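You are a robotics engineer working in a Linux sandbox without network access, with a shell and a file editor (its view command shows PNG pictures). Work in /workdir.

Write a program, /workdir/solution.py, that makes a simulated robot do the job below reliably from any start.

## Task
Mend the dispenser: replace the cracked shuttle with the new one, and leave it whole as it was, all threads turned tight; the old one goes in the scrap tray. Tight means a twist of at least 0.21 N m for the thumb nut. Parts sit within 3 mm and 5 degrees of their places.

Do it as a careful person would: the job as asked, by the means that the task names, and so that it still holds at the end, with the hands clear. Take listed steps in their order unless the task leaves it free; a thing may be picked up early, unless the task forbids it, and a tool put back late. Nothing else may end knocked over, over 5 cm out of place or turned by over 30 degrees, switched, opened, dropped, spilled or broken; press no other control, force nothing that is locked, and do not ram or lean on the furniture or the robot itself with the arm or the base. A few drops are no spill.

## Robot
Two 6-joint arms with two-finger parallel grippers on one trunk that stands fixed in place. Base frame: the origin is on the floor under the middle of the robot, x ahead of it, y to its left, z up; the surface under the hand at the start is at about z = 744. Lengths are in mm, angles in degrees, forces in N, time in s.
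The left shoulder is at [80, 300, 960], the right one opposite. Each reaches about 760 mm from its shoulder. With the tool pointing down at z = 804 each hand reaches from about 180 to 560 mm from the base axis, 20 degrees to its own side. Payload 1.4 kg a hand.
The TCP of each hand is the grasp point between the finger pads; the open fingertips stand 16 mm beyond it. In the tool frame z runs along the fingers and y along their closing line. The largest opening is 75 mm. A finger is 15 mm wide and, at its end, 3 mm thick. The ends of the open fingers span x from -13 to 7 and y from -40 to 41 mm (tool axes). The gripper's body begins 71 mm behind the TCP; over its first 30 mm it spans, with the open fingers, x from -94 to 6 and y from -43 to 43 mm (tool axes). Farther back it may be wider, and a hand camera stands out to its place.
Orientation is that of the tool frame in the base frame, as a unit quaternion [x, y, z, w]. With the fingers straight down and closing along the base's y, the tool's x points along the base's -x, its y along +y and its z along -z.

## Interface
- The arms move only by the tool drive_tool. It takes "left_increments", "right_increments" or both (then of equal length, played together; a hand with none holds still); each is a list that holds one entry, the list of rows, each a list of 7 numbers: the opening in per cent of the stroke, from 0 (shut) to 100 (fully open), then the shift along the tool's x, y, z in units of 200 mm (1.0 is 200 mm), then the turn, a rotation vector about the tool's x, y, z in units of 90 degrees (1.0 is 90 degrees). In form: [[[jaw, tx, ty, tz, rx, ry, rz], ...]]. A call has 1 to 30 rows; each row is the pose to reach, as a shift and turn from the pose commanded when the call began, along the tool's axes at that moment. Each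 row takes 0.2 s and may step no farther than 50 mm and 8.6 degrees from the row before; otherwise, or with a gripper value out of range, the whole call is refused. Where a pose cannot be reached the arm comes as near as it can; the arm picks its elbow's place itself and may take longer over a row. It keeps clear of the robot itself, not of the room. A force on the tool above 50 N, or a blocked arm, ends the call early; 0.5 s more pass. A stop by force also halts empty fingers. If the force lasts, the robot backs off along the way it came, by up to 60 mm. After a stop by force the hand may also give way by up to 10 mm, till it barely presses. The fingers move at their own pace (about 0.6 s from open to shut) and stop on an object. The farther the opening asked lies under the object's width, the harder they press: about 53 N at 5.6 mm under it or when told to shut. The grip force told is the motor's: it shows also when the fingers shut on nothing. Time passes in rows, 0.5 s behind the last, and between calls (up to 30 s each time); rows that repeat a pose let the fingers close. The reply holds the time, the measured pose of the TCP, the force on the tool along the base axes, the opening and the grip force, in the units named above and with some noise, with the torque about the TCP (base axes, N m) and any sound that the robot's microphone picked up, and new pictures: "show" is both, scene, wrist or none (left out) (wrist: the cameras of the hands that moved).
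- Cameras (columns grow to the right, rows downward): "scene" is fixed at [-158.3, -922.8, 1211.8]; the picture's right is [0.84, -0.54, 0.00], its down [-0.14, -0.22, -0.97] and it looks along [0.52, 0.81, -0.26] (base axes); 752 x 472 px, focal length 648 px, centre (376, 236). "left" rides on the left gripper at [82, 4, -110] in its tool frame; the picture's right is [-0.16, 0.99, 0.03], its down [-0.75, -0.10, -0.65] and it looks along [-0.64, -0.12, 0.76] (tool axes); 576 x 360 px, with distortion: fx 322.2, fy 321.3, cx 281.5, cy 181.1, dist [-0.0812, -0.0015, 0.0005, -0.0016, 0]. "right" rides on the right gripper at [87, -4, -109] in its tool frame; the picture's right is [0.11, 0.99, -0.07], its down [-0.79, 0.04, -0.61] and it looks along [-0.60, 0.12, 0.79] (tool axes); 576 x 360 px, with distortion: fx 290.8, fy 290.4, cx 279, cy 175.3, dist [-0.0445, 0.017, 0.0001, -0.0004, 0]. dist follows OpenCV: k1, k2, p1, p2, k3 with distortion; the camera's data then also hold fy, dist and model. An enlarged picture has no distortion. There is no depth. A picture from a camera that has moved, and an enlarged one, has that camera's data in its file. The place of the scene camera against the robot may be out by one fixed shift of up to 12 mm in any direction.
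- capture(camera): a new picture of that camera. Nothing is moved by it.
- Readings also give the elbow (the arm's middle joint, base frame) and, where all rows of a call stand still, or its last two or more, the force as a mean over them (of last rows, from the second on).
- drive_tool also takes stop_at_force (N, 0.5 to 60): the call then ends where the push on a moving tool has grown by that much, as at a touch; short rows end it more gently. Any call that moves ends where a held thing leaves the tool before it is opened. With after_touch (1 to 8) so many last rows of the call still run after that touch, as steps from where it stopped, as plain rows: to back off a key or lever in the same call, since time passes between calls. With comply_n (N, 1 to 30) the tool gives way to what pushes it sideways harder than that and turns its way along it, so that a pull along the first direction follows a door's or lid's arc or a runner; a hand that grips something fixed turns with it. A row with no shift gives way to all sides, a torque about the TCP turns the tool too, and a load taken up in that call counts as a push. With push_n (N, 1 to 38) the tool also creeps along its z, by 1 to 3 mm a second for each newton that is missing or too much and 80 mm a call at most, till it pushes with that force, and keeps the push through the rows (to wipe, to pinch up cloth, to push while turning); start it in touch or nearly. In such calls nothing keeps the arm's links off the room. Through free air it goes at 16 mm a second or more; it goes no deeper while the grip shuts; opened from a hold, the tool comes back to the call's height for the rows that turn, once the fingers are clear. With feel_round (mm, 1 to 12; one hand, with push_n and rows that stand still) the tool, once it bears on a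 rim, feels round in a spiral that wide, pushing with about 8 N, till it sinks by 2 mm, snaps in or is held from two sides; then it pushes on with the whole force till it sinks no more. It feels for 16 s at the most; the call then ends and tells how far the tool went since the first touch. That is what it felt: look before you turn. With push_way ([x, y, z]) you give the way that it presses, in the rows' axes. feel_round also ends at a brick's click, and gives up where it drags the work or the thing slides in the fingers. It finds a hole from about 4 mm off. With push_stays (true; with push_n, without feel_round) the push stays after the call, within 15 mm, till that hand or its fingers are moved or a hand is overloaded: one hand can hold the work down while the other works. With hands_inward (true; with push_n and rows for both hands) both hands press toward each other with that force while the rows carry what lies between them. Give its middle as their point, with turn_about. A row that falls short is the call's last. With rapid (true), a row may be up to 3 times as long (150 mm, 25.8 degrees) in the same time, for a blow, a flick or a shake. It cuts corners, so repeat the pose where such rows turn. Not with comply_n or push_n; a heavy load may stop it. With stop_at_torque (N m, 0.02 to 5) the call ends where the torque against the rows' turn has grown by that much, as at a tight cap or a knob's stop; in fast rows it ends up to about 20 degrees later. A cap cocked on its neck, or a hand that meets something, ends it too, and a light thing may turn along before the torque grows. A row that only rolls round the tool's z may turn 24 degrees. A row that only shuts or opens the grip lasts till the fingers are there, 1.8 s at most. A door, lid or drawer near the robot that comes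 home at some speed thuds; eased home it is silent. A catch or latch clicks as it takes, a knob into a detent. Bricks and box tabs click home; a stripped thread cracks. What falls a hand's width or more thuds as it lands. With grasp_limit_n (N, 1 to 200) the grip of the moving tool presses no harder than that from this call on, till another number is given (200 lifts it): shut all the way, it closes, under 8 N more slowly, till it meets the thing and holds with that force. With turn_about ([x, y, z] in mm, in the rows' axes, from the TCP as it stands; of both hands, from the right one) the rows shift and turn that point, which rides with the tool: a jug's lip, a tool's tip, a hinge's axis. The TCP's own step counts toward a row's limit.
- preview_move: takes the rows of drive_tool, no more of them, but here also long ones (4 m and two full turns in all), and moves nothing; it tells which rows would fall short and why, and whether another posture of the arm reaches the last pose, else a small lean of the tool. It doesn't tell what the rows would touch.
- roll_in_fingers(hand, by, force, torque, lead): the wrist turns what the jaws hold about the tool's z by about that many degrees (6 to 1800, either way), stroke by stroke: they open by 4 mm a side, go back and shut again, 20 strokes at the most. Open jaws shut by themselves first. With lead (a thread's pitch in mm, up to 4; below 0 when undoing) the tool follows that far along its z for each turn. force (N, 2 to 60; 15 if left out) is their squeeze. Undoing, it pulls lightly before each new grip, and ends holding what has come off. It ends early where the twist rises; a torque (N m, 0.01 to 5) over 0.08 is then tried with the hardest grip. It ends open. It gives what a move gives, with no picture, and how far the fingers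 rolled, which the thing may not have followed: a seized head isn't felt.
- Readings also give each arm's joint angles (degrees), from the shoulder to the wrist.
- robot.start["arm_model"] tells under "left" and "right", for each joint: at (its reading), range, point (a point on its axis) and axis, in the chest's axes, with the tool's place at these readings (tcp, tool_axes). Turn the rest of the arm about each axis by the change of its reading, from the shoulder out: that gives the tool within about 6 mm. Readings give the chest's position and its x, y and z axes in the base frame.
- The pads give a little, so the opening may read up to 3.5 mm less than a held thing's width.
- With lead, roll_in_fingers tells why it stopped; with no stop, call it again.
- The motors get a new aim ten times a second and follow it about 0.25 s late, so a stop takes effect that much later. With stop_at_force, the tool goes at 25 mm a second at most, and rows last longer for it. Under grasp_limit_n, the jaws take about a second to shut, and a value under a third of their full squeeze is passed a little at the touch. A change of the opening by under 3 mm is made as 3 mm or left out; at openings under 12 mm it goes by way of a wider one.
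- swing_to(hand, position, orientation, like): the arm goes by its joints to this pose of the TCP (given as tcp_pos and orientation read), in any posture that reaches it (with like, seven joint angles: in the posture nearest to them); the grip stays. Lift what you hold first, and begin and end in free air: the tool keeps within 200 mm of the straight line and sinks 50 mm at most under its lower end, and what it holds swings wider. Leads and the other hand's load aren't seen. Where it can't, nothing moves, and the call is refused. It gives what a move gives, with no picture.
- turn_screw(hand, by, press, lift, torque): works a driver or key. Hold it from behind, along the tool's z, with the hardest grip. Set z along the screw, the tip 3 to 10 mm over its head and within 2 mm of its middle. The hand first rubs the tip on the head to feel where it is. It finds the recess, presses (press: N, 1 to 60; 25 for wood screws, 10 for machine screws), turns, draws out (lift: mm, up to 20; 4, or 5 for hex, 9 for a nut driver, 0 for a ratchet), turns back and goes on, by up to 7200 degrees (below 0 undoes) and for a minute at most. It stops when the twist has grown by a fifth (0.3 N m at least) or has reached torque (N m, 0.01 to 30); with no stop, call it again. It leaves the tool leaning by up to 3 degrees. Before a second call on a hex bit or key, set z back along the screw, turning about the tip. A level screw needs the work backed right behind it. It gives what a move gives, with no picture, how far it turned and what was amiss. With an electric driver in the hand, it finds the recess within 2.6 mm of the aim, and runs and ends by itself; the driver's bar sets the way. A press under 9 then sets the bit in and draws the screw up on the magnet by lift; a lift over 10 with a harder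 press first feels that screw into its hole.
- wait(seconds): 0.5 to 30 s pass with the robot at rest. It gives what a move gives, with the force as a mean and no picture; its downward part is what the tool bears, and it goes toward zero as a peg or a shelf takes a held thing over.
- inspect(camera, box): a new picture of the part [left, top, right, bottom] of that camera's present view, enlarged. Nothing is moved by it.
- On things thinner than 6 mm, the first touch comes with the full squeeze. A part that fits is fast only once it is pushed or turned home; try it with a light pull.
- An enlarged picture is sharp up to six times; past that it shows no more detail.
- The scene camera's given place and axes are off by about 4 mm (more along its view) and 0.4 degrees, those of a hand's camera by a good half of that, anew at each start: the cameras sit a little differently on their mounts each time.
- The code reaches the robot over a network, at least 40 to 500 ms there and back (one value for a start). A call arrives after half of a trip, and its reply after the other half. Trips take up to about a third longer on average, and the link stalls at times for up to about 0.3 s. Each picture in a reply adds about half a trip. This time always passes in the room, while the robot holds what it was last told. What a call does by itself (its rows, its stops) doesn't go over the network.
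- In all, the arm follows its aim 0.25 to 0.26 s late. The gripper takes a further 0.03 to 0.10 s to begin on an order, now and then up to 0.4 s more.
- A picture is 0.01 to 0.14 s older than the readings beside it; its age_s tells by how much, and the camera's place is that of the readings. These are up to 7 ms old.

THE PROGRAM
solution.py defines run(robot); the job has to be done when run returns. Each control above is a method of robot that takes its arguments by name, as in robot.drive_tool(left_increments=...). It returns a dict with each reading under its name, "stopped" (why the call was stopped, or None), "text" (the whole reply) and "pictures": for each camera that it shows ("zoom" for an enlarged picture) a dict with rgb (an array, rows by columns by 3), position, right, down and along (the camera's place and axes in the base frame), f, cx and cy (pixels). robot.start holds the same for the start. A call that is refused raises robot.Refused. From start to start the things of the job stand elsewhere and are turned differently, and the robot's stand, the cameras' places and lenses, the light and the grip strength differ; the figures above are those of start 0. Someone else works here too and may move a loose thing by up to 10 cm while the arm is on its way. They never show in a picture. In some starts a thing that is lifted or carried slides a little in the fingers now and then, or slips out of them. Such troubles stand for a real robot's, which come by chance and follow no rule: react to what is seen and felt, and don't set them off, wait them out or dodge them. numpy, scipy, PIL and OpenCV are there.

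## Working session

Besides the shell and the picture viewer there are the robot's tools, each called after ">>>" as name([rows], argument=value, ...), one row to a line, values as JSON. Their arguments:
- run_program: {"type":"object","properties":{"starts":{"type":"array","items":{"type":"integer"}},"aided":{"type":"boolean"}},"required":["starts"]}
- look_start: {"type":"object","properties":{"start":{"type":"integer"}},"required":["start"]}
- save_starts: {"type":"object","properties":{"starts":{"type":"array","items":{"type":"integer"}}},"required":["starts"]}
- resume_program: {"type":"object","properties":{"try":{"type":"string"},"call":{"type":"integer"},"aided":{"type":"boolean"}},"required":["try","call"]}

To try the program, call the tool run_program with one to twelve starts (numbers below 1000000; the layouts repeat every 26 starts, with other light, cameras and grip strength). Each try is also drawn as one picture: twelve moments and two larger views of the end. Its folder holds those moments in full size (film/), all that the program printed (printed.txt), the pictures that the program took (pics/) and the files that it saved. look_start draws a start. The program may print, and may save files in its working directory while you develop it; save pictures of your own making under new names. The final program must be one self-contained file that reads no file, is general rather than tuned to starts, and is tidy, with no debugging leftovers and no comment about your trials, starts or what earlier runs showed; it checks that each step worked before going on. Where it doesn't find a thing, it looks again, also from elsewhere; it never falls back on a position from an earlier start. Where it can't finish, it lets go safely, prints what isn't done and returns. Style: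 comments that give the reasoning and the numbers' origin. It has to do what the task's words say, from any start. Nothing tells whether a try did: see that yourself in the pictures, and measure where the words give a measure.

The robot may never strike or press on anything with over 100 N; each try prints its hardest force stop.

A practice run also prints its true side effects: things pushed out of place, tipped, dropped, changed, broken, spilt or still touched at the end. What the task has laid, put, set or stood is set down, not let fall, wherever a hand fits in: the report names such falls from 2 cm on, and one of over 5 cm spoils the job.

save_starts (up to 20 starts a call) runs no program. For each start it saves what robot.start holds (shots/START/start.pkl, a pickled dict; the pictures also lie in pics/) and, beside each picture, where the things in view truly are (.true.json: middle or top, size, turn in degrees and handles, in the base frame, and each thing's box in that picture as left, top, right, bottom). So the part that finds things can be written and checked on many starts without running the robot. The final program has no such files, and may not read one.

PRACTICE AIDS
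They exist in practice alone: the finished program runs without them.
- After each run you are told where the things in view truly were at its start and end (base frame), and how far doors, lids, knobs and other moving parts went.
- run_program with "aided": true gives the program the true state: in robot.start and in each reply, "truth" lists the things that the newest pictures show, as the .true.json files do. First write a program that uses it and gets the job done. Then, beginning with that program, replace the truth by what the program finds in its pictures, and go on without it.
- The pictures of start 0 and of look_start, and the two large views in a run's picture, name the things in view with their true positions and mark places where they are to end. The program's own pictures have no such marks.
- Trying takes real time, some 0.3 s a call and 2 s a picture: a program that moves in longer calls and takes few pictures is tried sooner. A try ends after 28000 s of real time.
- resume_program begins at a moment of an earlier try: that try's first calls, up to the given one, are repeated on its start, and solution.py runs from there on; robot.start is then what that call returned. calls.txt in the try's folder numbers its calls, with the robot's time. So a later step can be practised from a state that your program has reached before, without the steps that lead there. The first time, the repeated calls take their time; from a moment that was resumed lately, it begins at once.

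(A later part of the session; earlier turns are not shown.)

View /tmp/v.png

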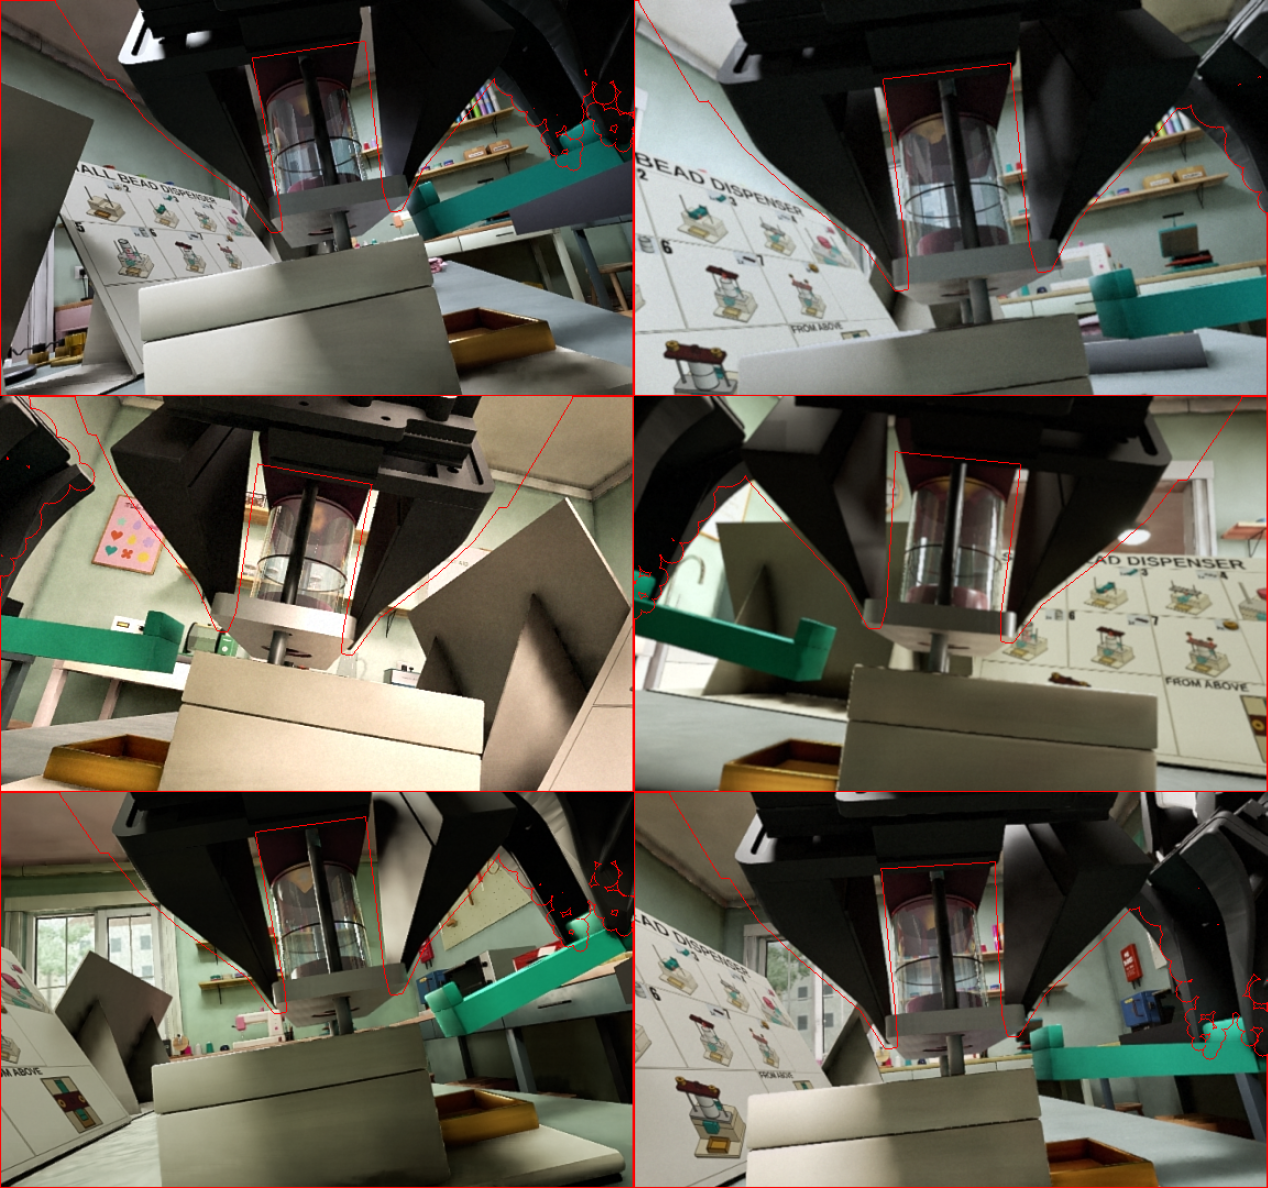

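```bash
cd /workdir && wc -l lib/*.py && cat lib/a_geometry.py lib/b_shapes.py lib/c_vision.py
```

```text
   155 lib/a_geometry.py
   170 lib/b_shapes.py
   201 lib/c_vision.py
   258 lib/d_arm.py
    51 lib/debug.py
   104 lib/e_room.py
   115 lib/f_find.py
   319 lib/g_scene.py
   170 lib/h_handling.py
   250 lib/i_nuts.py
   416 lib/j_job.py
  2209 total
import contextlib
import functools
import itertools
import math

import cv2
import numpy as np
from scipy.ndimage import binary_fill_holes
from scipy.optimize import least_squares
from scipy.spatial.distance import cdist
from scipy.spatial.transform import Rotation


class Trouble(Exception):
    """A step did not work; the text says what was seen or felt."""


# ---------------------------------------------------------------------------
# Poses (4 x 4 matrices, mm and degrees)
# ---------------------------------------------------------------------------

def rot(vector):
    return Rotation.from_rotvec(np.radians(vector)).as_matrix()


def rotvec(R):
    return np.degrees(Rotation.from_matrix(R[:3, :3]).as_rotvec())


def about(axis, angle):
    """Rotation about x (0), y (1) or z (2)."""
    c, s = math.cos(math.radians(angle)), math.sin(math.radians(angle))
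    i, j = (axis + 1) % 3, (axis + 2) % 3
    R = np.eye(3)
    R[i, i], R[i, j], R[j, i], R[j, j] = c, -s, s, c
    return R


def pose(R, p=(0, 0, 0)):
    T = np.eye(4)
    T[:3, :3], T[:3, 3] = R, p
    return T


def shift(x=0., y=0., z=0.):
    return pose(np.eye(3), (x, y, z))


def upright(p, yaw):
    return pose(about(2, yaw), p)


def inv(T):
    return pose(T[:3, :3].T, -T[:3, :3].T @ T[:3, 3])


def apply(T, points):
    return np.asarray(points, float) @ T[:3, :3].T + T[:3, 3]


def nudged(T, step, pivot=None):
    """T shifted by step[:3] and turned by step[3:] about a pivot (its own origin if none)."""
    pivot = T[:3, 3] if pivot is None else pivot
    R = rot(step[3:])
    return pose(R @ T[:3, :3], R @ (T[:3, 3] - pivot) + pivot + step[:3])


def offset(T, goal):
    """The step that nudged() needs to bring T to the goal."""
    return np.r_[goal[:3, 3] - T[:3, 3], rotvec(goal[:3, :3] @ T[:3, :3].T)]


def norm(v):
    return float(np.linalg.norm(v))


def wrap(angle):
    return (angle + 180) % 360 - 180


def bearing(v):
    return math.degrees(math.atan2(v[1], v[0]))


def lean(T):
    """Angle of the z axis from upright."""
    return math.degrees(math.acos(np.clip(T[2, 2], -1, 1)))


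def hand_axes(heading, tilt):
    """Tool axes with a level closing line, the fingers tilted from straight down toward the heading."""
    return about(2, heading) @ about(1, 180 - tilt)


# ---------------------------------------------------------------------------
# Kinematics
# ---------------------------------------------------------------------------

class Linkage:
    """Closed-form kinematics of an arm, with the lengths and ranges of robot.start["arm_model"].

    The six angles are: azimuth, three pitches (each 0 when straight on), wrist yaw, roll.
    """

    def __init__(self, start, side):
        model = start["arm_model"][side]
        point, axis = np.array(model["point"]), np.array(model["axis"])
        wrist = point[5] + axis[5] * ((point[6] - point[5]) @ axis[5])
        self.root = np.r_[point[0, :2], point[1, 2] + start["chest position"][2]]
        self.crank = norm((point[1] - point[0])[:2])
        self.lengths = [norm(point[3] - point[1]), norm(point[4] - point[3]), norm(wrist - point[4])]
        self.hand = np.array(model["tool_axes"]) @ (model["tcp"] - wrist) * [1, 0, 1]
        # The forearm is cranked, so the elbow's and the wrist's readings differ from the plain bends.
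        upper, fore = point[3] - point[1], point[4] - point[3]
        cranked = model["at"][3] - math.degrees(math.acos(upper @ fore / norm(upper) / norm(fore)))
        span = np.array(model["range"])
        turn = np.abs(span[0]).min()
        self.limits = np.array([[-turn, turn], span[1], [0, span[3, 1] - cranked],
                                span[4] + cranked, span[5] - 90, span[6]])

    def frames(self, q):
        """Poses of shoulder, elbow, wrist pitch joint, wrist point and tool."""
        R = about(2, q[0])
        p = self.root + self.crank * R[:, 0]
        chain = []
        for angle, length in zip(q[1:4], self.lengths):
            R = R @ about(1, angle)
            chain.append(pose(R, p))
            p = p + length * R[:, 2]
        chain.append(pose(R, p))
        R = R @ about(0, q[4]) @ about(2, q[5])
        return chain + [pose(R, p + R @ self.hand)]

    def tool(self, q):
        return self.frames(q)[-1]

    def angles(self, T):
        """Joint angles for a tool pose. Beyond reach the elbow's comes out below zero."""
        upper, fore, link = self.lengths
        w = T[:3, 3] - T[:3, :3] @ self.hand - self.root
        azimuth = bearing(w)
        R = about(2, -azimuth) @ T[:3, :3]
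        pitch = math.atan2(R[0, 2], R[2, 2]) % (2 * math.pi)
        out = math.hypot(w[0], w[1]) - self.crank - link * math.sin(pitch)
        up = w[2] - link * math.cos(pitch)
        c = (out ** 2 + up ** 2 - upper ** 2 - fore ** 2) / (2 * upper * fore)
        elbow = math.acos(max(c, -1)) if c < 1 else -math.sqrt(2 * (c - 1))
        shoulder = math.atan2(out, up) - math.atan2(fore * math.sin(elbow), upper + fore * math.cos(elbow))
        return np.r_[azimuth, np.degrees([shoulder, elbow, pitch - shoulder - elbow,
                                          math.asin(np.clip(-R[1, 2], -1, 1)), math.atan2(R[1, 0], R[1, 1])])]

    def slack(self, q):
        """Degrees left to the nearest end. A nearly straight elbow counts as near an end."""
        room = np.minimum(q - self.limits[:, 0], self.limits[:, 1] - q)
        return min(room.min(), (q[2] - 12) / 2)
# ---------------------------------------------------------------------------
# Shapes
# ---------------------------------------------------------------------------

def disc(radius, x=0., y=0.):
    a = np.linspace(0, 2 * np.pi, 32, endpoint=False)
    return np.c_[x + radius * np.cos(a), y + radius * np.sin(a)]


def rect(x0, x1, y0, y1, corner=0.):
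    middles = [(x1 - corner, y1 - corner), (x0 + corner, y1 - corner),
               (x0 + corner, y0 + corner), (x1 - corner, y0 + corner)]
    if not corner:
        return np.array(middles, float)
    arcs = [np.radians(90 * k + np.linspace(0, 90, 4)) for k in range(4)]
    return np.vstack([m + corner * np.c_[np.cos(a), np.sin(a)] for m, a in zip(middles, arcs)])


class Prism:
    """An upright convex prism. A hole shows only its mouth and hides nothing."""

    def __init__(self, outline, low, high, hole=False, seam=True):
        self.low, self.high, self.hole, self.seam = low, high, hole, seam
        ahead = np.roll(outline, -1, 0)
        side = ahead - outline
        self.normal = np.c_[side[:, 1], -side[:, 0]] / np.linalg.norm(side, axis=1)[:, None]
        self.reach = (self.normal * outline).sum(1)
        self.sharp = (self.normal * np.roll(self.normal, 1, 0)).sum(1) < 0.6
        one = np.ones(len(outline))
        self.planes = np.vstack([np.c_[self.normal, 0 * one], [0, 0, -1], [0, 0, 1]])
        self.levels = np.r_[self.reach, -low, high]
        # Edges in the order: lower rim, upper rim, uprights.
        self.starts = np.vstack([np.c_[outline, low * one], np.c_[outline, high * one], np.c_[outline, low * one]])
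        self.ends = np.vstack([np.c_[ahead, low * one], np.c_[ahead, high * one], np.c_[outline, high * one]])
        self.middle = self.starts[:2 * len(one)].mean(0)
        self.radius = np.linalg.norm(self.starts - self.middle, axis=1).max()

    def shown(self, eye):
        """Which edges are creases or outlines as seen from the eye."""
        front = (self.normal @ eye[:2] > self.reach) & (not self.hole)
        return np.r_[(front & self.seam) | (eye[2] < self.low), front | (eye[2] > self.high),
                     (front != np.roll(front, 1)) | (front & self.sharp)]

    def hides(self, eye, rays, grow):
        """Which of the lines from the eye to eye + ray pass through the prism."""
        to = self.middle - eye
        near = to @ to - (rays @ to) ** 2 / (rays * rays).sum(1) < (self.radius + 2 * abs(grow)) ** 2
        if near.any():
            rate = rays[near] @ self.planes.T
            t = (self.levels + grow - self.planes @ eye) / np.where(rate == 0, 1e-9, rate)
            enter, leave = np.where(rate < 0, t, 0).max(1), np.where(rate >= 0, t, 1).min(1)
            near[near] = np.maximum(enter, 0) < np.minimum(leave, 1)
        return near


class Body:
    """A rigid thing made of prisms, at some multiple of their size."""

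    def __init__(self, prisms, size=1.):
        self.prisms, self.size = prisms, size
        self.starts = np.vstack([p.starts for p in prisms]) * size
        self.spans = np.vstack([p.ends for p in prisms]) * size - self.starts

    def edges(self, eye, step):
        """Points and directions along the edges that face the eye, a visual angle `step` apart."""
        on = np.concatenate([p.shown(eye / self.size) for p in self.prisms])
        starts, spans = self.starts[on], self.spans[on]
        to = starts + spans / 2 - eye
        angle = np.linalg.norm(np.cross(spans, to), axis=1) / (to * to).sum(1)
        total = np.r_[0, np.cumsum(angle)]
        at = np.arange(step / 2, total[-1], step)
        i = np.searchsorted(total, at, "right") - 1
        return (starts[i] + ((at - total[i]) / angle[i])[:, None] * spans[i],
                spans[i] / np.linalg.norm(spans[i], axis=1)[:, None])

    def hides(self, eye, points, grow):
        eye, hidden = eye / self.size, np.zeros(len(points), bool)
        rays = points / self.size - eye
        for prism in self.prisms:
            if not prism.hole:
                hidden |= prism.hides(eye, rays, grow)
        return hidden

    def blocks(self):
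        """The corners of each solid prism."""
        return [p.starts[:2 * len(p.reach)] * self.size for p in self.prisms if not p.hole]

    def dots(self):
        """Points on the edges, about 12 mm apart."""
        points = np.vstack([self.starts + t * self.spans for t in np.linspace(0, 1, 9)])
        return points[np.unique(np.round(points / 12), axis=0, return_index=True)[1]]


class Parts:
    """The dispenser's parts. The figures are the product's proportions, measured in enlarged pictures
    and stated for a plate length of 126 mm; `size` is this specimen's multiple of that.

    Dispenser frame: origin on the table under the hopper, x along the plates, y away from the bead cup.
    A nut's origin is the middle of its underside, a shuttle's the point of its underside that
    belongs under the hopper.
    """

    def __init__(self, size):
        self.size = size
        rods = [Prism(disc(2.9, x), 66.5, 163.6) for x in (-50, 50)]
        plate = rect(-63, 63, -26, 26, 5.4)
        self.base = Body([Prism(rect(-66.7, 66.7, -86.8, 75.6), 3.5, 9.8),
                          Prism(rect(-29.7, 29.7, -78.4, -26), 9.8, 21.7),
                          Prism(rect(-27.4, 27.4, -76, -27), 9.8, 21.7, hole=True),
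                          Prism(rect(-62.8, 62.8, -25.9, 72), 9.8, 49.6),
                          Prism(rect(-62.8, -16.9, -25.9, 72), 49.6, 66.5, seam=False),
                          Prism(rect(16.9, 62.8, -25.9, 72), 49.6, 66.5, seam=False)] + rods, size)
        self.guide = Body([Prism(plate, 66.6, 74.6)], size)
        self.top = Body([Prism(plate, 144.9, 152.6), Prism(disc(8.8), 152.6, 170.1),
                         Prism(disc(24.5), 74.6, 144.9)], size)
        self.nut = Body([Prism(disc(8), 0, 4), Prism(disc(12.5), 4, 15),
                         Prism(disc(3.6), 0, 15, hole=True)], size)
        self.shuttle = Body([Prism(rect(-16, 16, -46, 66), 0, 15.8),
                             Prism(rect(-15.6, 15.6, -59.5, -46.2), 0.3, 29.4),
                             Prism(rect(-15.9, 15.9, 58.2, 66), 15.8, 27.5, seam=False),
                             Prism(disc(6), 0, 15.8, hole=True)], size)


# Landmarks in the same frames and at the same size.
ROD_X, ROD_TOP, NUT_SEAT, GUIDE_SEAT = 50., 164., 152.6, 66.6
CHANNEL_FLOOR, MOUTH = 50., -26.
NOSE, NOSE_HEIGHT, KNOB = 66., 19., -52.8
NUT_WIDTH, SHUTTLE_WIDTH, KNOB_WIDTH, PLATE_WIDTH = 25., 32., 13.3, 52.
TRAY_RIM, TRAY_FLOOR = 30., 4.


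def tray_body(half_width, half_length, height):
    """Four walls, 3 mm thick."""
    w, n = half_width, half_length
    walls = [rect(x - 1.5, x + 1.5, -n, n) for x in (-w, w)] + [rect(-w, w, y - 1.5, y + 1.5) for y in (-n, n)]
    return Body([Prism(wall, 0, height) for wall in walls] + [Prism(rect(-w, w, -n, n), 0, 1.)])


class Thing:
    """A body, and where it is believed to be: on a carrier (a thing or a hand), on the table, or unknown."""

    def __init__(self, name, carrier=None, local=None, colour=None):
        self.name, self.carrier, self.local, self.colour = name, carrier, local, colour
        self.body, self.width, self.last_seen = None, None, None

    def known(self):
        return self.local is not None and (not isinstance(self.carrier, Thing) or self.carrier.known())

    def where(self):
        return self.local if self.carrier is None else self.carrier.where() @ self.local

    def put(self, T, carrier=None):
        self.carrier, self.local = carrier, T if carrier is None else inv(carrier.where()) @ T

    @contextlib.contextmanager
    def supposed(self, T):
        """For planning: believe for a while that the thing is at T."""
        believed = self.carrier, self.local
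        self.put(T)
        try:
            yield
        finally:
            self.carrier, self.local = believed

    def lose(self):
        self.last_seen, self.carrier, self.local = self.where(), None, None

    def placed(self):
        return self.body, self.where()
# ---------------------------------------------------------------------------
# Pictures, and fitting shapes to their edges
# ---------------------------------------------------------------------------

class View:
    """A picture with its lens. `camera` is its pose, `clear` marks the pixels that no hand covers."""

    def __init__(self, picture):
        self.rgb = np.asarray(picture["rgb"], np.uint8)
        u, _, vt = np.linalg.svd(np.array([picture["right"], picture["down"], picture["along"]], float).T)
        self.camera = pose(u @ vt, picture["position"])
        self.focal = np.array([picture["f"], picture.get("fy", picture["f"])], float)
        self.centre = np.array([picture["cx"], picture["cy"]], float) - 0.5  # to pixel indices
        self.lens = np.array(picture.get("dist", np.zeros(5)), float)
        self.height, self.width = self.rgb.shape[:2]
        self.clear = np.ones((self.height, self.width), np.uint8)
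        # The square root lets edges in shadow count about as much as lit ones.
        self.tone = 16 * np.sqrt(cv2.GaussianBlur(self.rgb.astype(np.float32), (0, 0), 0.6) + 10)

    def project(self, points):
        p = apply(inv(self.camera), points)
        x, y = (p[..., k] / np.maximum(p[..., 2], 1.) for k in (0, 1))
        k1, k2, p1, p2, k3 = self.lens
        r = np.minimum(x * x + y * y, 2.)  # the lens formula folds back outside the picture
        g = 1 + r * (k1 + r * (k2 + r * k3))
        xy = np.clip(x * y, -1, 1)
        return np.stack([x * g + 2 * p1 * xy + p2 * (r + 2 * np.minimum(x * x, 2)),
                         y * g + 2 * p2 * xy + p1 * (r + 2 * np.minimum(y * y, 2))], -1) * self.focal + self.centre

    def rays(self, pixels):
        K = np.array([[self.focal[0], 0, self.centre[0]], [0, self.focal[1], self.centre[1]], [0, 0, 1]])
        xy = cv2.undistortPoints(np.array(pixels, float).reshape(-1, 1, 2), K, self.lens).reshape(-1, 2)
        rays = np.c_[xy, np.ones(len(xy))] @ self.camera[:3, :3].T
        return rays / np.linalg.norm(rays, axis=1)[:, None]

    def on_level(self, pixels, z):
        """Where the pixels' rays meet a level plane (very far off if they don't)."""
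        rays, eye = self.rays(pixels), self.camera[:3, 3]
        return eye + rays * ((z - eye[2]) / np.minimum(rays[:, 2], -1e-3))[:, None]

    def paint(self, mask, corners, value):
        """Fill the outline of a convex block into a mask."""
        corners = corners[apply(inv(self.camera), corners)[:, 2] > 5]
        if len(corners) > 2:
            cv2.fillConvexPoly(mask, cv2.convexHull(np.round(self.project(corners)).astype(np.int32)), value)

    def sees(self, pixels):
        inside = (pixels > 3).all(-1) & (pixels < [self.width - 4, self.height - 4]).all(-1)
        at = np.round(pixels[inside]).astype(int)
        inside[inside] = self.clear[at[:, 1], at[:, 0]] > 0
        return inside

    def across(self, points, directions):
        """Pixels of edge points, and the unit normals of the edges there."""
        pixels = self.project(points)
        along = self.project(points + 0.2 * directions) - pixels
        along /= np.maximum(np.linalg.norm(along, axis=1), 1e-9)[:, None]
        return pixels, np.c_[-along[:, 1], along[:, 0]]

    def profiles(self, pixels, normals, reach):
        """The colours across edge points, every half pixel, averaged a little along the edges."""
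        steps = np.arange(-reach - 1, reach + 1.01, 0.5)
        line = pixels[:, None] + steps[:, None] * normals[:, None]
        along = (normals[:, ::-1] * [1, -1])[:, None]
        return steps, sum(cv2.remap(self.tone, (line + a * along).astype(np.float32), None, cv2.INTER_CUBIC,
                                    borderMode=cv2.BORDER_REPLICATE) for a in (-1.5, 0, 1.5)) / 3

    def edges_near(self, pixels, normals, reach):
        """Distance and strength of the four strongest edges within reach of each point."""
        steps, colours = self.profiles(pixels, normals, reach)
        change = colours[:, 2:] - colours[:, :-2]
        grey = change.mean(2, keepdims=True)
        return peaks(steps[1:-1], np.sqrt(grey[..., 0] ** 2 + 1.5 * ((change - grey) ** 2).sum(2)), 4)

    def edges(self):
        return edge_field(self.tone) * self.clear[..., None]

    def cover(self, bodies, margin):
        """The pixels that placed bodies, [(body, pose)], cover, and a margin around them."""
        mask = np.zeros_like(self.clear)
        for body, T in bodies:
            for block in body.blocks():
                self.paint(mask, apply(T, block), 1)
        return cv2.dilate(mask, np.ones((2 * margin + 1,) * 2)) > 0

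    def coloured(self, colour):
        hue, spread, strength = colour
        smooth = cv2.GaussianBlur(self.rgb.astype(np.float32) / 255, (0, 0), 1.)
        h, s, v = cv2.split(cv2.cvtColor(smooth, cv2.COLOR_RGB2HSV))
        return (np.abs(wrap(h - hue)) < spread) & (s > strength) & (v > 0.13) & (self.clear > 0)


def edge_field(tone):
    """For each pixel, (cos, sin) of twice the gradient's angle, fading to 0 where there is no edge."""
    smooth = cv2.GaussianBlur(tone, (0, 0), 1.)
    gx, gy = cv2.Sobel(smooth, -1, 1, 0) / 8, cv2.Sobel(smooth, -1, 0, 1) / 8
    xx, xy, yy = (gx * gx).sum(2), (gx * gy).sum(2), (gy * gy).sum(2)
    # Dividing by the strongest gradient nearby keeps the ridges narrow.
    scale = 1 / (cv2.dilate(xx + yy, np.ones((5, 5))) + 12)
    return cv2.GaussianBlur(np.dstack([(xx - yy) * scale, 2 * xy * scale]), (0, 0), 1.3)


def peaks(steps, strength, count):
    """The highest peaks in each row, placed between the samples by a parabola. Under 2 is grain."""
    a, b, c = strength[:, :-2], strength[:, 1:-1], strength[:, 2:]
    height = np.where((b > a) & (b >= c) & (b > 2), b, 0)
    place = steps[1:-1] + np.clip(0.25 * (a - c) / np.minimum(a - 2 * b + c, -1e-6), -0.5, 0.5)
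    best = np.argsort(-height, 1)[:, :count]
    return np.take_along_axis(place, best, 1), np.take_along_axis(height, best, 1)


def doubled(normals):
    return np.c_[normals[:, 0] ** 2 - normals[:, 1] ** 2, 2 * normals[:, 0] * normals[:, 1]]


def outline(view, bodies, others=(), gap=3.):
    """Points, pixels and normals of the edges of placed bodies, [(body, pose)], that a view should show."""
    eye = view.camera[:3, 3]
    found = [(T, *body.edges(apply(inv(T), eye), gap / view.focal[0])) for body, T in bodies]
    points = np.vstack([apply(T, p) for T, p, _ in found])
    pixels, normals = view.across(points, np.vstack([d @ T[:3, :3].T for T, _, d in found]))
    keep = view.sees(pixels)
    # A body is shrunk a hair so as not to hide its own edges.
    for group, grow in ((bodies, -0.15), (others, -0.15)):
        for body, T in group:
            keep[keep] = ~body.hides(apply(inv(T), eye), apply(inv(T), points[keep]), grow)
    return points[keep], pixels[keep], normals[keep]


def slide(view, bodies, others, reach):
    """Slide an outline over the picture; returns the shift in space at which it matches best, and how well."""
    points, pixels, normals = outline(view, bodies, others, 4.)
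    if len(pixels) < 10:
        return np.eye(4), 0.
    field = np.pad(view.edges, ((reach, reach), (reach, reach), (0, 0)))
    side = 2 * reach + 1
    match = sum(field[v:v + side, u:u + side] @ d
                for (u, v), d in zip(np.round(pixels).astype(int), doubled(normals).astype(np.float32)))
    row, column = np.unravel_index(match.argmax(), match.shape)
    depth = np.median(apply(inv(view.camera), points)[:, 2])
    way = view.camera[:3, :2] @ (np.array([column - reach, row - reach]) / view.focal) * depth
    return shift(*way), match.max() / (len(pixels) + 20)


def fit(views, bodies, T, doubt, others=(), pivot=None, reaches=(8, 5, 3, 2, 1.5), guess=None):
    """Move the frame T, which carries bodies [(body, pose in T)], until their edges lie on the pictures'.

    doubt: how far T may be off (three shifts, and three turns about the pivot, in its own axes).
    Returns the new T and the share of edge points that found an edge within a pixel.
    """
    pivot = T[:3, 3] if pivot is None else pivot
    start, T, share = T, T if guess is None else guess, 0.
    moved = np.r_[apply(T @ inv(start), pivot) - pivot, offset(start, T)[3:]]
    axes = np.kron(np.eye(2), start[:3, :3])
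    stiffness = axes / np.square(doubt) @ axes.T
    for reach in reaches:
        rates, places, heights = [], [], []
        for view in views:
            points, pixels, normals = outline(view, [(b, T @ P) for b, P in bodies], others)
            if len(points):
                rate = np.stack([((view.project(points + 0.1 * e) - pixels) * normals).sum(1)
                                 for e in np.eye(3)], 1) * 10
                rates.append(np.c_[rate, np.radians(np.cross(points - pivot - moved[:3], rate))])
                place, height = view.edges_near(pixels, normals, reach)
                places.append(place)
                heights.append(np.minimum(height, 15))
        if sum(map(len, rates)) < 12:
            return T, 0.
        J, place, height = np.vstack(rates), np.vstack(places), np.vstack(heights)
        step = np.zeros(6)
        # Each point is drawn to all edges near it, less and less widely, so that stray edges lose their pull.
        for width in np.maximum(0.5 * reach * 0.85 ** np.arange(6), 0.5):
            miss = place - (J @ step)[:, None]
            pull = height * np.exp(-0.5 * (miss / width) ** 2)
            total = pull.sum(1) + 1e-9
            # Neighbouring points err alike, so about six of them count as one measurement.
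            weight = total / (total + 3) / (6 * width ** 2)
            step += np.linalg.solve(J.T @ (J * weight[:, None]) + stiffness,
                                    J.T @ (weight * (pull * miss).sum(1) / total) - stiffness @ (moved + step))
        moved += step
        T = nudged(start, moved, pivot)
        share = float(((np.abs(place - (J @ step)[:, None]) < 1) & (height > 3)).any(1).mean())
    return T, share


def search(views, bodies, T, doubt, others=(), pivot=None, reach=30, scale=1., guess=None):
    """fit() from several first guesses, since parallel edges can trap a single one.

    reach: how many pixels the outline may be off in the first view; scale: its enlargement.
    """
    def attempt(first, reaches=(7 * scale, 4 * scale, 2.5 * scale)):
        return fit(views, bodies, T, doubt, others, pivot, reaches, first)

    guess = T if guess is None else guess
    moved = slide(views[0], [(b, guess @ P) for b, P in bodies], others, reach)[0] @ guess
    best = max(attempt(guess), attempt(moved), key=lambda found: found[1])
    # The distance is what a picture tells least well.
    away = 0.02 * (apply(best[0], bodies[0][0].starts.mean(0)) - views[0].camera[:3, 3])
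    best = max([best] + [attempt(shift(*sign * away) @ best[0]) for sign in (-1, 1)], key=lambda found: found[1])
    return attempt(best[0], (4 * scale, 2.5 * scale, 2, 1.5))
```

```bash
cd /workdir && cat lib/d_arm.py lib/e_room.py
```

```text
# ---------------------------------------------------------------------------
# An arm with its hand and camera
# ---------------------------------------------------------------------------

STROKE = 75.
# A finger's outline as its own camera sees it (tool axes, y counted from the pad): up the outer
# edge, over the tip and down the pad's far edge.
FINGER = np.array([[6, 19.85, -42], [5.95, 7.45, -12.4], [5.85, 2.6, 15], [5, 0.15, 15.15],
                   [-5, 0, 14.8], [-17.15, 0, 1.3], [-34.6, 1.2, -17.9], [-53, 2.2, -39.9]])
# The same finger as convex blocks, each between two cross-sections (z, far x, thickness).
FINGER_SECTIONS = [(15.5, -5, 2.7), (-12.4, -30, 7.5), (-40, -54, 20), (-54, -97, 25), (-72, -97, 27)]
# A finger as balls (x, y from the pad, z, radius); likewise the gripper's body, its motor and the camera's stalk.
FINGER_BALLS = np.array([(x, r, z, r) for z, r, xs in [
    (14, 1.5, (4.5, -3.5)), (8, 2, (4, -9)), (1, 2.5, (3.5, -5, -14.5)), (-12, 3.7, (2, -12, -26)),
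    (-26, 6.5, (-1, -18, -35)), (-42, 10, (-4, -25, -46)), (-60, 12, (-6, -30, -52, -72))] for x in xs]
    + [(-91, 18, -58, 7)])
BODY_BALLS = np.array([(x, y, -86, 16) for x in (-9, -44, -79) for y in (-40, -13, 13, 40)]
                      + [(-44, 0, -125, 30), (-44, 0, -160, 32)] + [(x, 0, -128, 12) for x in (10, 35, 60)], float)
CAMERA_BALL = np.array([0., 0., -12., 18.])  # in the camera's own axes
# The corner of the fingertip that is lowest when the hand is tilted.
TIP = np.array([6., 0., 15.5])
PADS = np.array([0., 0., 8.])  # where they bear on what the fingertips hold
# Degrees that a joint yields for each N mm, from its lag against the torque reading (80 and 10 N m/rad).
SOFTNESS = np.degrees(1 / np.array([80e3, 80e3, 80e3, 10e3, 10e3, 10e3]))
# Friction holds a joint up to half a degree off its command. A tremor of twice that frees it.
TREMOR = np.array([0.9, 1., -1.4, 1., 1., 1.])
UP = np.array([0., 0., 1.])


def hand_at(point, heading, tilt):
    """The tool pose that has the fingertip's lowest corner at a point."""
    R = hand_axes(heading, tilt)
    return pose(R, np.asarray(point, float) - R @ TIP)


class Arm:
    """Moves a hand to true poses: the readings are corrected by joint offsets and by the last look."""

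    def __init__(self, link, side):
        self.link, self.side = link, side
        self.linkage = Linkage(link.start, side)
        self.offsets = np.zeros(6)    # true joint angles less read ones
        self.residue = np.zeros(6)    # what the last look showed beyond that
        self.trim = np.zeros(6)       # what is added to the joints' command against sag
        self.commanded = self.reading()
        self.opening = STROKE
        self.way_out = None           # the shift that brings the hand out from among things
        self.given_mount = inv(self.reading()) @ View(link.start["pictures"][side]).camera
        self.mount = self.given_mount

    def reading(self):
        state = self.link.state
        return pose(Rotation.from_quat(state[self.side + "_orientation"]).as_matrix(), state[self.side + "_tcp_pos"])

    def width(self):
        return self.link.state[self.side + "_gripper_width"]

    def angles(self):
        return self.linkage.angles(self.reading())

    def pose_at(self, q):
        return nudged(self.linkage.tool(q + self.offsets), self.residue)

    def angles_for(self, T):
        return self.linkage.angles(nudged(T, -self.residue)) - self.offsets

    def where(self):
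        """The true pose of the tool."""
        return self.pose_at(self.angles())

    def correct(self, true_pose):
        self.residue = offset(self.linkage.tool(self.angles() + self.offsets), true_pose)

    def slack(self, T):
        return self.linkage.slack(self.angles_for(T))

    def hand_blocks(self):
        """Convex blocks, in tool axes, that cover the fingers and the gripper's body."""
        half = self.width() / 2
        blocks = [np.array([[x, side * (half + y), z] for z, far, thick in pair for x in (6, far) for y in (0, thick)])
                  for side in (-1, 1) for pair in zip(FINGER_SECTIONS, FINGER_SECTIONS[1:])]
        wide = max(half + 27, 45)
        return blocks + [np.array(list(itertools.product((8, -94), (-wide, wide), (-68, -100))))]

    def balls(self, q, opening):
        """Middles and radii of balls that cover the arm in a posture, the fingers' first."""
        shoulder, elbow, wrist, hub, tool = self.linkage.frames(q + self.offsets)
        finger = FINGER_BALLS + [0, opening / 2, 0, 0]
        camera = np.r_[apply(self.mount, CAMERA_BALL[:3]), CAMERA_BALL[3]]
        hand = np.vstack([finger, finger * [1, -1, 1, 1], BODY_BALLS, camera])
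        steps = np.linspace(0.2, 1, 6)[:, None]
        links = np.vstack([a[:3, 3] + steps * (b - a)[:3, 3] for a, b in ((shoulder, elbow), (elbow, wrist))]
                          + [apply(hub, [[0, 0, 0], [-62, 0, 0]])])[2:]
        return np.vstack([apply(tool, hand[:, :3]), links]) + self.residue[:3], np.r_[hand[:, 3], [34] * len(links)]

    def play(self, postures, openings=None, **options):
        """Run through postures, one a row. Returns whether a stop that was asked for ended them."""
        openings = [self.opening] * len(postures) if openings is None else openings
        for first in range(0, len(postures), 30):
            poses = [self.linkage.tool(np.clip(q, *(self.linkage.limits + [1, -1]).T)) for q in postures[first:][:30]]
            steps = [inv(self.commanded) @ T for T in poses]
            rows = [np.r_[100 * opening / STROKE, step[:3, 3] / 200, rotvec(step) / 90].tolist()
                    for step, opening in zip(steps, openings[first:])]
            reply = self.link.call("drive_tool", **{self.side + "_increments": [rows]}, **(options or {"rapid": True}))
            self.commanded, self.opening = poses[-1], openings[first + len(rows) - 1]
            if reply["stopped"] or "short by" in reply["text"]:
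                self.relax()
                if options:
                    return True
                raise Trouble(f"the {self.side} arm stopped: {reply['stopped'] or 'it fell short'}")
        return False

    def relax(self):
        """Command the pose that is read. The arm stops pressing, and its command is known exactly again."""
        self.commanded = self.reading()
        with contextlib.suppress(Trouble):
            self.link.call("swing_to", hand=self.side, position=self.commanded[:3, 3].tolist(),
                           orientation=Rotation.from_matrix(self.commanded[:3, :3]).as_quat().tolist(),
                           like=list(self.link.state[self.side + "_joint angles"]))

    def levers(self, T, point):
        """How far a point that rides with the tool at T moves for a radian of each joint."""
        q, local = self.angles_for(T), apply(inv(T), point)
        return np.array([apply(self.pose_at(q + 0.01 * e), local) - point for e in np.eye(6)]) / math.radians(0.01)

    def pressing(self, T, force=None, point=None):
        """The command under which the soft joints come to rest at T while the tool presses with a force.

        Merely commanding a pose beyond would press sideways too, since the wrist yields much more one way.
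        """
        q = self.angles_for(T)
        if self.linkage.slack(q) < -3:
            raise Trouble(f"the {self.side} arm can't reach {T[:3, 3].round()}")
        if force is None:
            return q + self.trim
        return q + self.trim + SOFTNESS * (self.levers(T, T[:3, 3] if point is None else point) @ force)

    def line(self, q, step):
        """Postures along the tool's straight line from the present command, one for each row."""
        way = offset(self.commanded, self.linkage.tool(q))
        count = max(1, math.ceil(max(norm(way[:3]) / step, norm(way[3:]) / 10)))
        return [self.linkage.angles(nudged(self.commanded, way * k / count)) for k in range(1, count + 1)]

    def move(self, goal, step=15.):
        self.play(self.line(self.pressing(goal), step))

    def glide(self, goal, step=8., force=None, point=None, tremor=0.9):
        """Move with a tremor that fades at the end. Returns the shift that is still missing."""
        postures = self.line(self.pressing(goal, force, point), step)
        fading = np.arange(tremor, 0.35 * min(tremor, 1), -0.15 * min(tremor, 1))[1:]
        sizes = np.r_[[tremor] * len(postures), fading, 0]
        postures += postures[-1:] * (len(fading) + 1)
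        self.play([q + TREMOR * size * (-1) ** (len(sizes) - k) for k, (q, size) in enumerate(zip(postures, sizes))])
        log('  glide miss', offset(self.where(), goal))  #DBG
        return (goal - self.where())[:3, 3]

    def settle(self, goal, tolerance=1.5):
        """Glide to a pose in free air, and trim the command until the readings show it reached."""
        for tremor in (0.9, 0.9, 1.15, 1.3):
            if norm(self.glide(goal, 10., tremor=tremor)) < tolerance:
                return
            self.trim = np.clip(self.trim + 0.65 * (self.angles_for(goal) - self.angles()), -1.5, 1.5)
        if norm((goal - self.where())[:3, 3]) > 3 * tolerance:
            raise Trouble(f"the {self.side} hand does not get to its aim")

    def grip(self, opening):
        self.opening = opening
        self.play([self.linkage.angles(self.commanded)])

    def release(self, opening):
        """Stop pressing first, or the hand would jump as the fingers open."""
        self.play([self.angles()] * 2, [self.opening, opening])

    def leave(self):
        if self.way_out is not None:
            way, self.way_out = self.way_out, None
            self.move(shift(*way) @ self.where())

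    def holds(self, width):
        """Whether the fingers are shut on something this wide. The pads give by up to 3.5 mm."""
        return self.opening == 0 and width - 6 < self.width() < width + 2.5

    def twist(self, point):
        """Torque on the tool about the upright through a point (N m, anticlockwise from above)."""
        force, torque = (self.link.state[self.side + key] for key in ("_ft_force", "_ft_torque"))
        return torque[2] + np.cross(self.where()[:3, 3] - point, force)[2] / 1000

    def picture(self, around=None, span=None):
        """A picture of the hand's camera; enlarged to a height of `span` mm around a point if given."""
        camera = self.where() @ self.mount
        if around is None:
            view = View(self.link.call("capture", camera=self.side)["pictures"][self.side])
        else:
            whole = View(self.link.start["pictures"][self.side])
            whole.camera = camera
            size = np.array([whole.width, whole.height])
            part = np.clip(span * whole.focal[1] / norm(around - camera[:3, 3]) / whole.height, 1 / 6, 0.95)
            corner = np.clip(whole.project(around) - size * part / 2, 0, size * (1 - part))
            box = [int(v) for v in np.r_[corner, corner + size * part]]
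            view = View(self.link.call("inspect", camera=self.side, box=box)["pictures"]["zoom"])
        view.camera = camera
        for block in self.hand_blocks():
            view.paint(view.clear, apply(self.where(), block), 0)
        view.clear = cv2.erode(view.clear, np.ones((5, 5)))
        return view

    def learn_mount(self, shots):
        """Find where the camera truly sits on the hand, from the outline of the black fingers.

        shots: [(view, opening)]. The camera's given place is good to about 2 mm, its axes to 0.2 degrees.
        """
        counts = (18, 12, 3, 4, 8, 10, 10)
        edge = np.repeat(np.arange(7), counts)
        spans = np.diff(FINGER, axis=0)[edge]
        points = FINGER[edge] + np.concatenate([(np.arange(n) + 0.5) / n for n in counts])[:, None] * spans
        spans /= np.linalg.norm(spans, axis=1)[:, None]
        mirror, error, share = np.array([1, -1, 1]), np.zeros(3), 0.
        for reach in (16, 12, 9, 6, 4, 3, 2, 2):
            rates, misses = [], []
            for view, opening in shots:
                placed, view.camera = view.camera, shift(*error) @ self.given_mount
                both = points + [0, opening / 2, 0]
                both = np.vstack([both, both * mirror])
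                pixels, normals = view.across(both, np.vstack([spans, -spans * mirror]))
                steps, colours = view.profiles(pixels, normals, reach)
                grey = (colours.mean(2) / 16) ** 2
                # The finger's edge is the steepest rise out of the dark, going outward.
                rise = grey[:, 2:] - grey[:, :-2]
                place, height = peaks(steps[1:-1], rise * (cv2.erode(grey, np.ones((1, 9)))[:, 1:-1] < 85), 1)
                found = (height[:, 0] > 6) & (pixels > 3).all(1) & (pixels < [view.width - 4, view.height - 4]).all(1)
                rates.append(np.stack([((view.project(both - 0.1 * e) - pixels) * normals).sum(1)
                                       for e in np.eye(3)], 1)[found] * 10)
                misses.append(place[found, 0])
                view.camera = placed
            J, miss = np.vstack(rates), np.concatenate(misses)
            weight = 3 / reach ** 2 / (1 + (miss / (0.3 * reach)) ** 2) ** 2
            error += np.linalg.solve(J.T @ (J * weight[:, None]) + np.eye(3) / 4, J.T @ (weight * miss) - error / 4)
            share = (np.abs(miss) < 0.7).sum() / (2 * len(points) * len(shots))
        log('mount', self.side, error, share)  #DBG
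        self.mount = shift(*error) @ self.given_mount
        return share > 0.5


class Link:
    """The robot's controls, with the newest readings kept at hand."""

    def __init__(self, robot):
        self.robot, self.start, self.state = robot, robot.start, robot.start

    def call(self, control, **arguments):
        try:
            reply = getattr(self.robot, control)(**arguments)
        except self.robot.Refused as refusal:
            raise Trouble(f"{control} was refused: {refusal}") from refusal
        record(control, arguments, reply)  #DBG
        if "left_tcp_pos" in reply:
            self.state = reply
        return reply
# ---------------------------------------------------------------------------
# Keeping clear of things
# ---------------------------------------------------------------------------

# The robot's beam, with the mast and the two shoulders on it, as the scene camera shows them.
STAND = Body([Prism(rect(-140, 160, -440, 440), 795, 860), Prism(disc(40, -40), 860, 1600)]
             + [Prism(disc(52, 80, y), 860, 1020) for y in (-300, 300)])


class Room:
    """What an arm has to keep clear of: the things, the table, the stand, and the other arm's balls if given."""

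    def __init__(self, arm, other, things, table):
        self.arm, self.other, self.table = arm, other, table
        self.load = np.vstack([np.zeros((0, 3))] + [apply(t.local, t.body.dots) for t in things if t.carrier is arm])
        placed = [(STAND, np.eye(4))] + [t.placed() for t in things if t.carrier is not arm]
        blocks = [(inv(T), block) for body, T in placed for block in body.blocks()]
        self.into = np.array([T for T, _ in blocks])
        low, high = (np.array([end(block, 0) for _, block in blocks]) for end in (np.min, np.max))
        # A round block is a line with a radius, any other is a box.
        self.radius = np.array([(len(block) == 64) * np.ptp(block[:, 0]) / 2 for _, block in blocks])[:, None]
        self.middle, self.half = (high + low) / 2, (high - low) / 2 - self.radius * [1, 1, 0]

    def gaps(self, points, blocks=None):
        """Each point's distance from the nearest block, or from the nearest of the first so many."""
        local = points @ self.into[:, :3, :3].transpose(0, 2, 1) + (self.into[:, :3, 3] - self.middle)[:, None]
        out = np.abs(local) - self.half[:, None]
        flat = np.linalg.norm(np.maximum(out[..., :2], 0), axis=2) + np.minimum(out[..., :2].max(2), 0) - self.radius
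        inside = np.minimum(np.maximum(flat, out[..., 2]), 0)
        return (np.hypot(np.maximum(flat, 0), np.maximum(out[..., 2], 0)) + inside)[:blocks].min(0)

    def clearance(self, q, opening, working=False):
        """The smallest gap around the arm and its load. At work, fingers and load may come close to things."""
        points, radii = self.arm.balls(q, opening)
        if len(self.load):
            points = np.vstack([apply(self.arm.pose_at(q), self.load), points])
            radii = np.r_[np.zeros(len(self.load)), radii]
        gaps, heights = self.gaps(points) - radii, points[:, 2] - radii - self.table
        if working:
            near = len(self.load) + 2 * len(FINGER_BALLS)
            gaps[:near] *= 2
            heights[:near] += 50
        if self.other:
            gaps = np.minimum(gaps, (cdist(points, self.other[0]) - self.other[1]).min(1) - radii)
        # The robot won't let a camera come near its beam, and it judges that by the readings alone.
        read = apply(self.arm.linkage.tool(q) @ self.arm.mount, [CAMERA_BALL[:3]])
        return min(gaps.min(), heights.min(), 2 * (self.gaps(read, 1)[0] - CAMERA_BALL[3] - 8))

    def merit(self, poses, opening):
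        """How well the arm can work at all these poses: 1 or more with ease, 0 or less not at all."""
        merit = 1.5
        for q in map(self.arm.angles_for, poses):
            merit = min(merit, self.arm.linkage.slack(q) / 10)
            if merit <= 0:
                break
            merit = min(merit, self.clearance(q, opening, True) / 20)
        return merit

    def path(self, goal, opening):
        """Postures, one a row, by which the joints get from their present command to the goal's."""
        linkage = self.arm.linkage
        ends = [linkage.angles(self.arm.commanded), self.arm.pressing(goal)]

        def between(stops, step, turn):
            postures = []
            for a, b in zip(stops, stops[1:]):
                poses = [linkage.tool(a + (b - a) * t) for t in np.linspace(0, 1, 5)]
                ways = np.array([offset(S, T) for S, T in zip(poses, poses[1:])]) / np.repeat([step, turn], 3)
                count = max(1, math.ceil(4 * np.linalg.norm(ways.reshape(-1, 3), axis=1).max()))
                postures += [a + (b - a) * k / count for k in range(1, count + 1)]
            return postures

        def detour(q, up, back):
            T = linkage.tool(q)
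            aside = linkage.angles(shift(*(up * UP - back * about(2, q[0])[:, 0])) @ T)
            return np.clip(aside, linkage.limits[:, 0] + [8, 8, 25, 8, 8, 8], linkage.limits[:, 1] - 8)

        def routes():
            yield ends
            sizes = itertools.product((0, 40, 90, 160), (0, 40, 90, 160), (15, 70))
            for first, second, back in sorted(sizes, key=sum):
                yield [ends[0], detour(ends[0], first, back), detour(ends[1], second, back), ends[1]]
            dice = np.random.default_rng(0)
            for _ in range(120):
                vias = [detour(q + dice.normal(0, [8, 4, 4, 15, 15, 15]), *dice.uniform(0, [160, 80])) for q in ends]
                yield [ends[0]] + vias + [ends[1]]

        # The joints trail their command by up to some 15 mm on the way, hence 25 mm where that can be had.
        wanted = min([25] + [self.clearance(q, opening) - 2 for q in ends])
        best, best_gap = None, min(wanted, 6) - 1
        for stops in routes():
            gap = wanted
            for q in between(stops, 15., 6.):
                gap = min(gap, self.clearance(q, opening))
                if gap <= best_gap:
                    break
            if gap > best_gap:
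                best, best_gap = stops, gap
            if gap >= wanted:
                break
        if best is None:
            raise Trouble(f"the {self.arm.side} arm has no free way")
        log('path', len(best), best_gap, wanted)  #DBG
        return between(best, 30., 12.)
```

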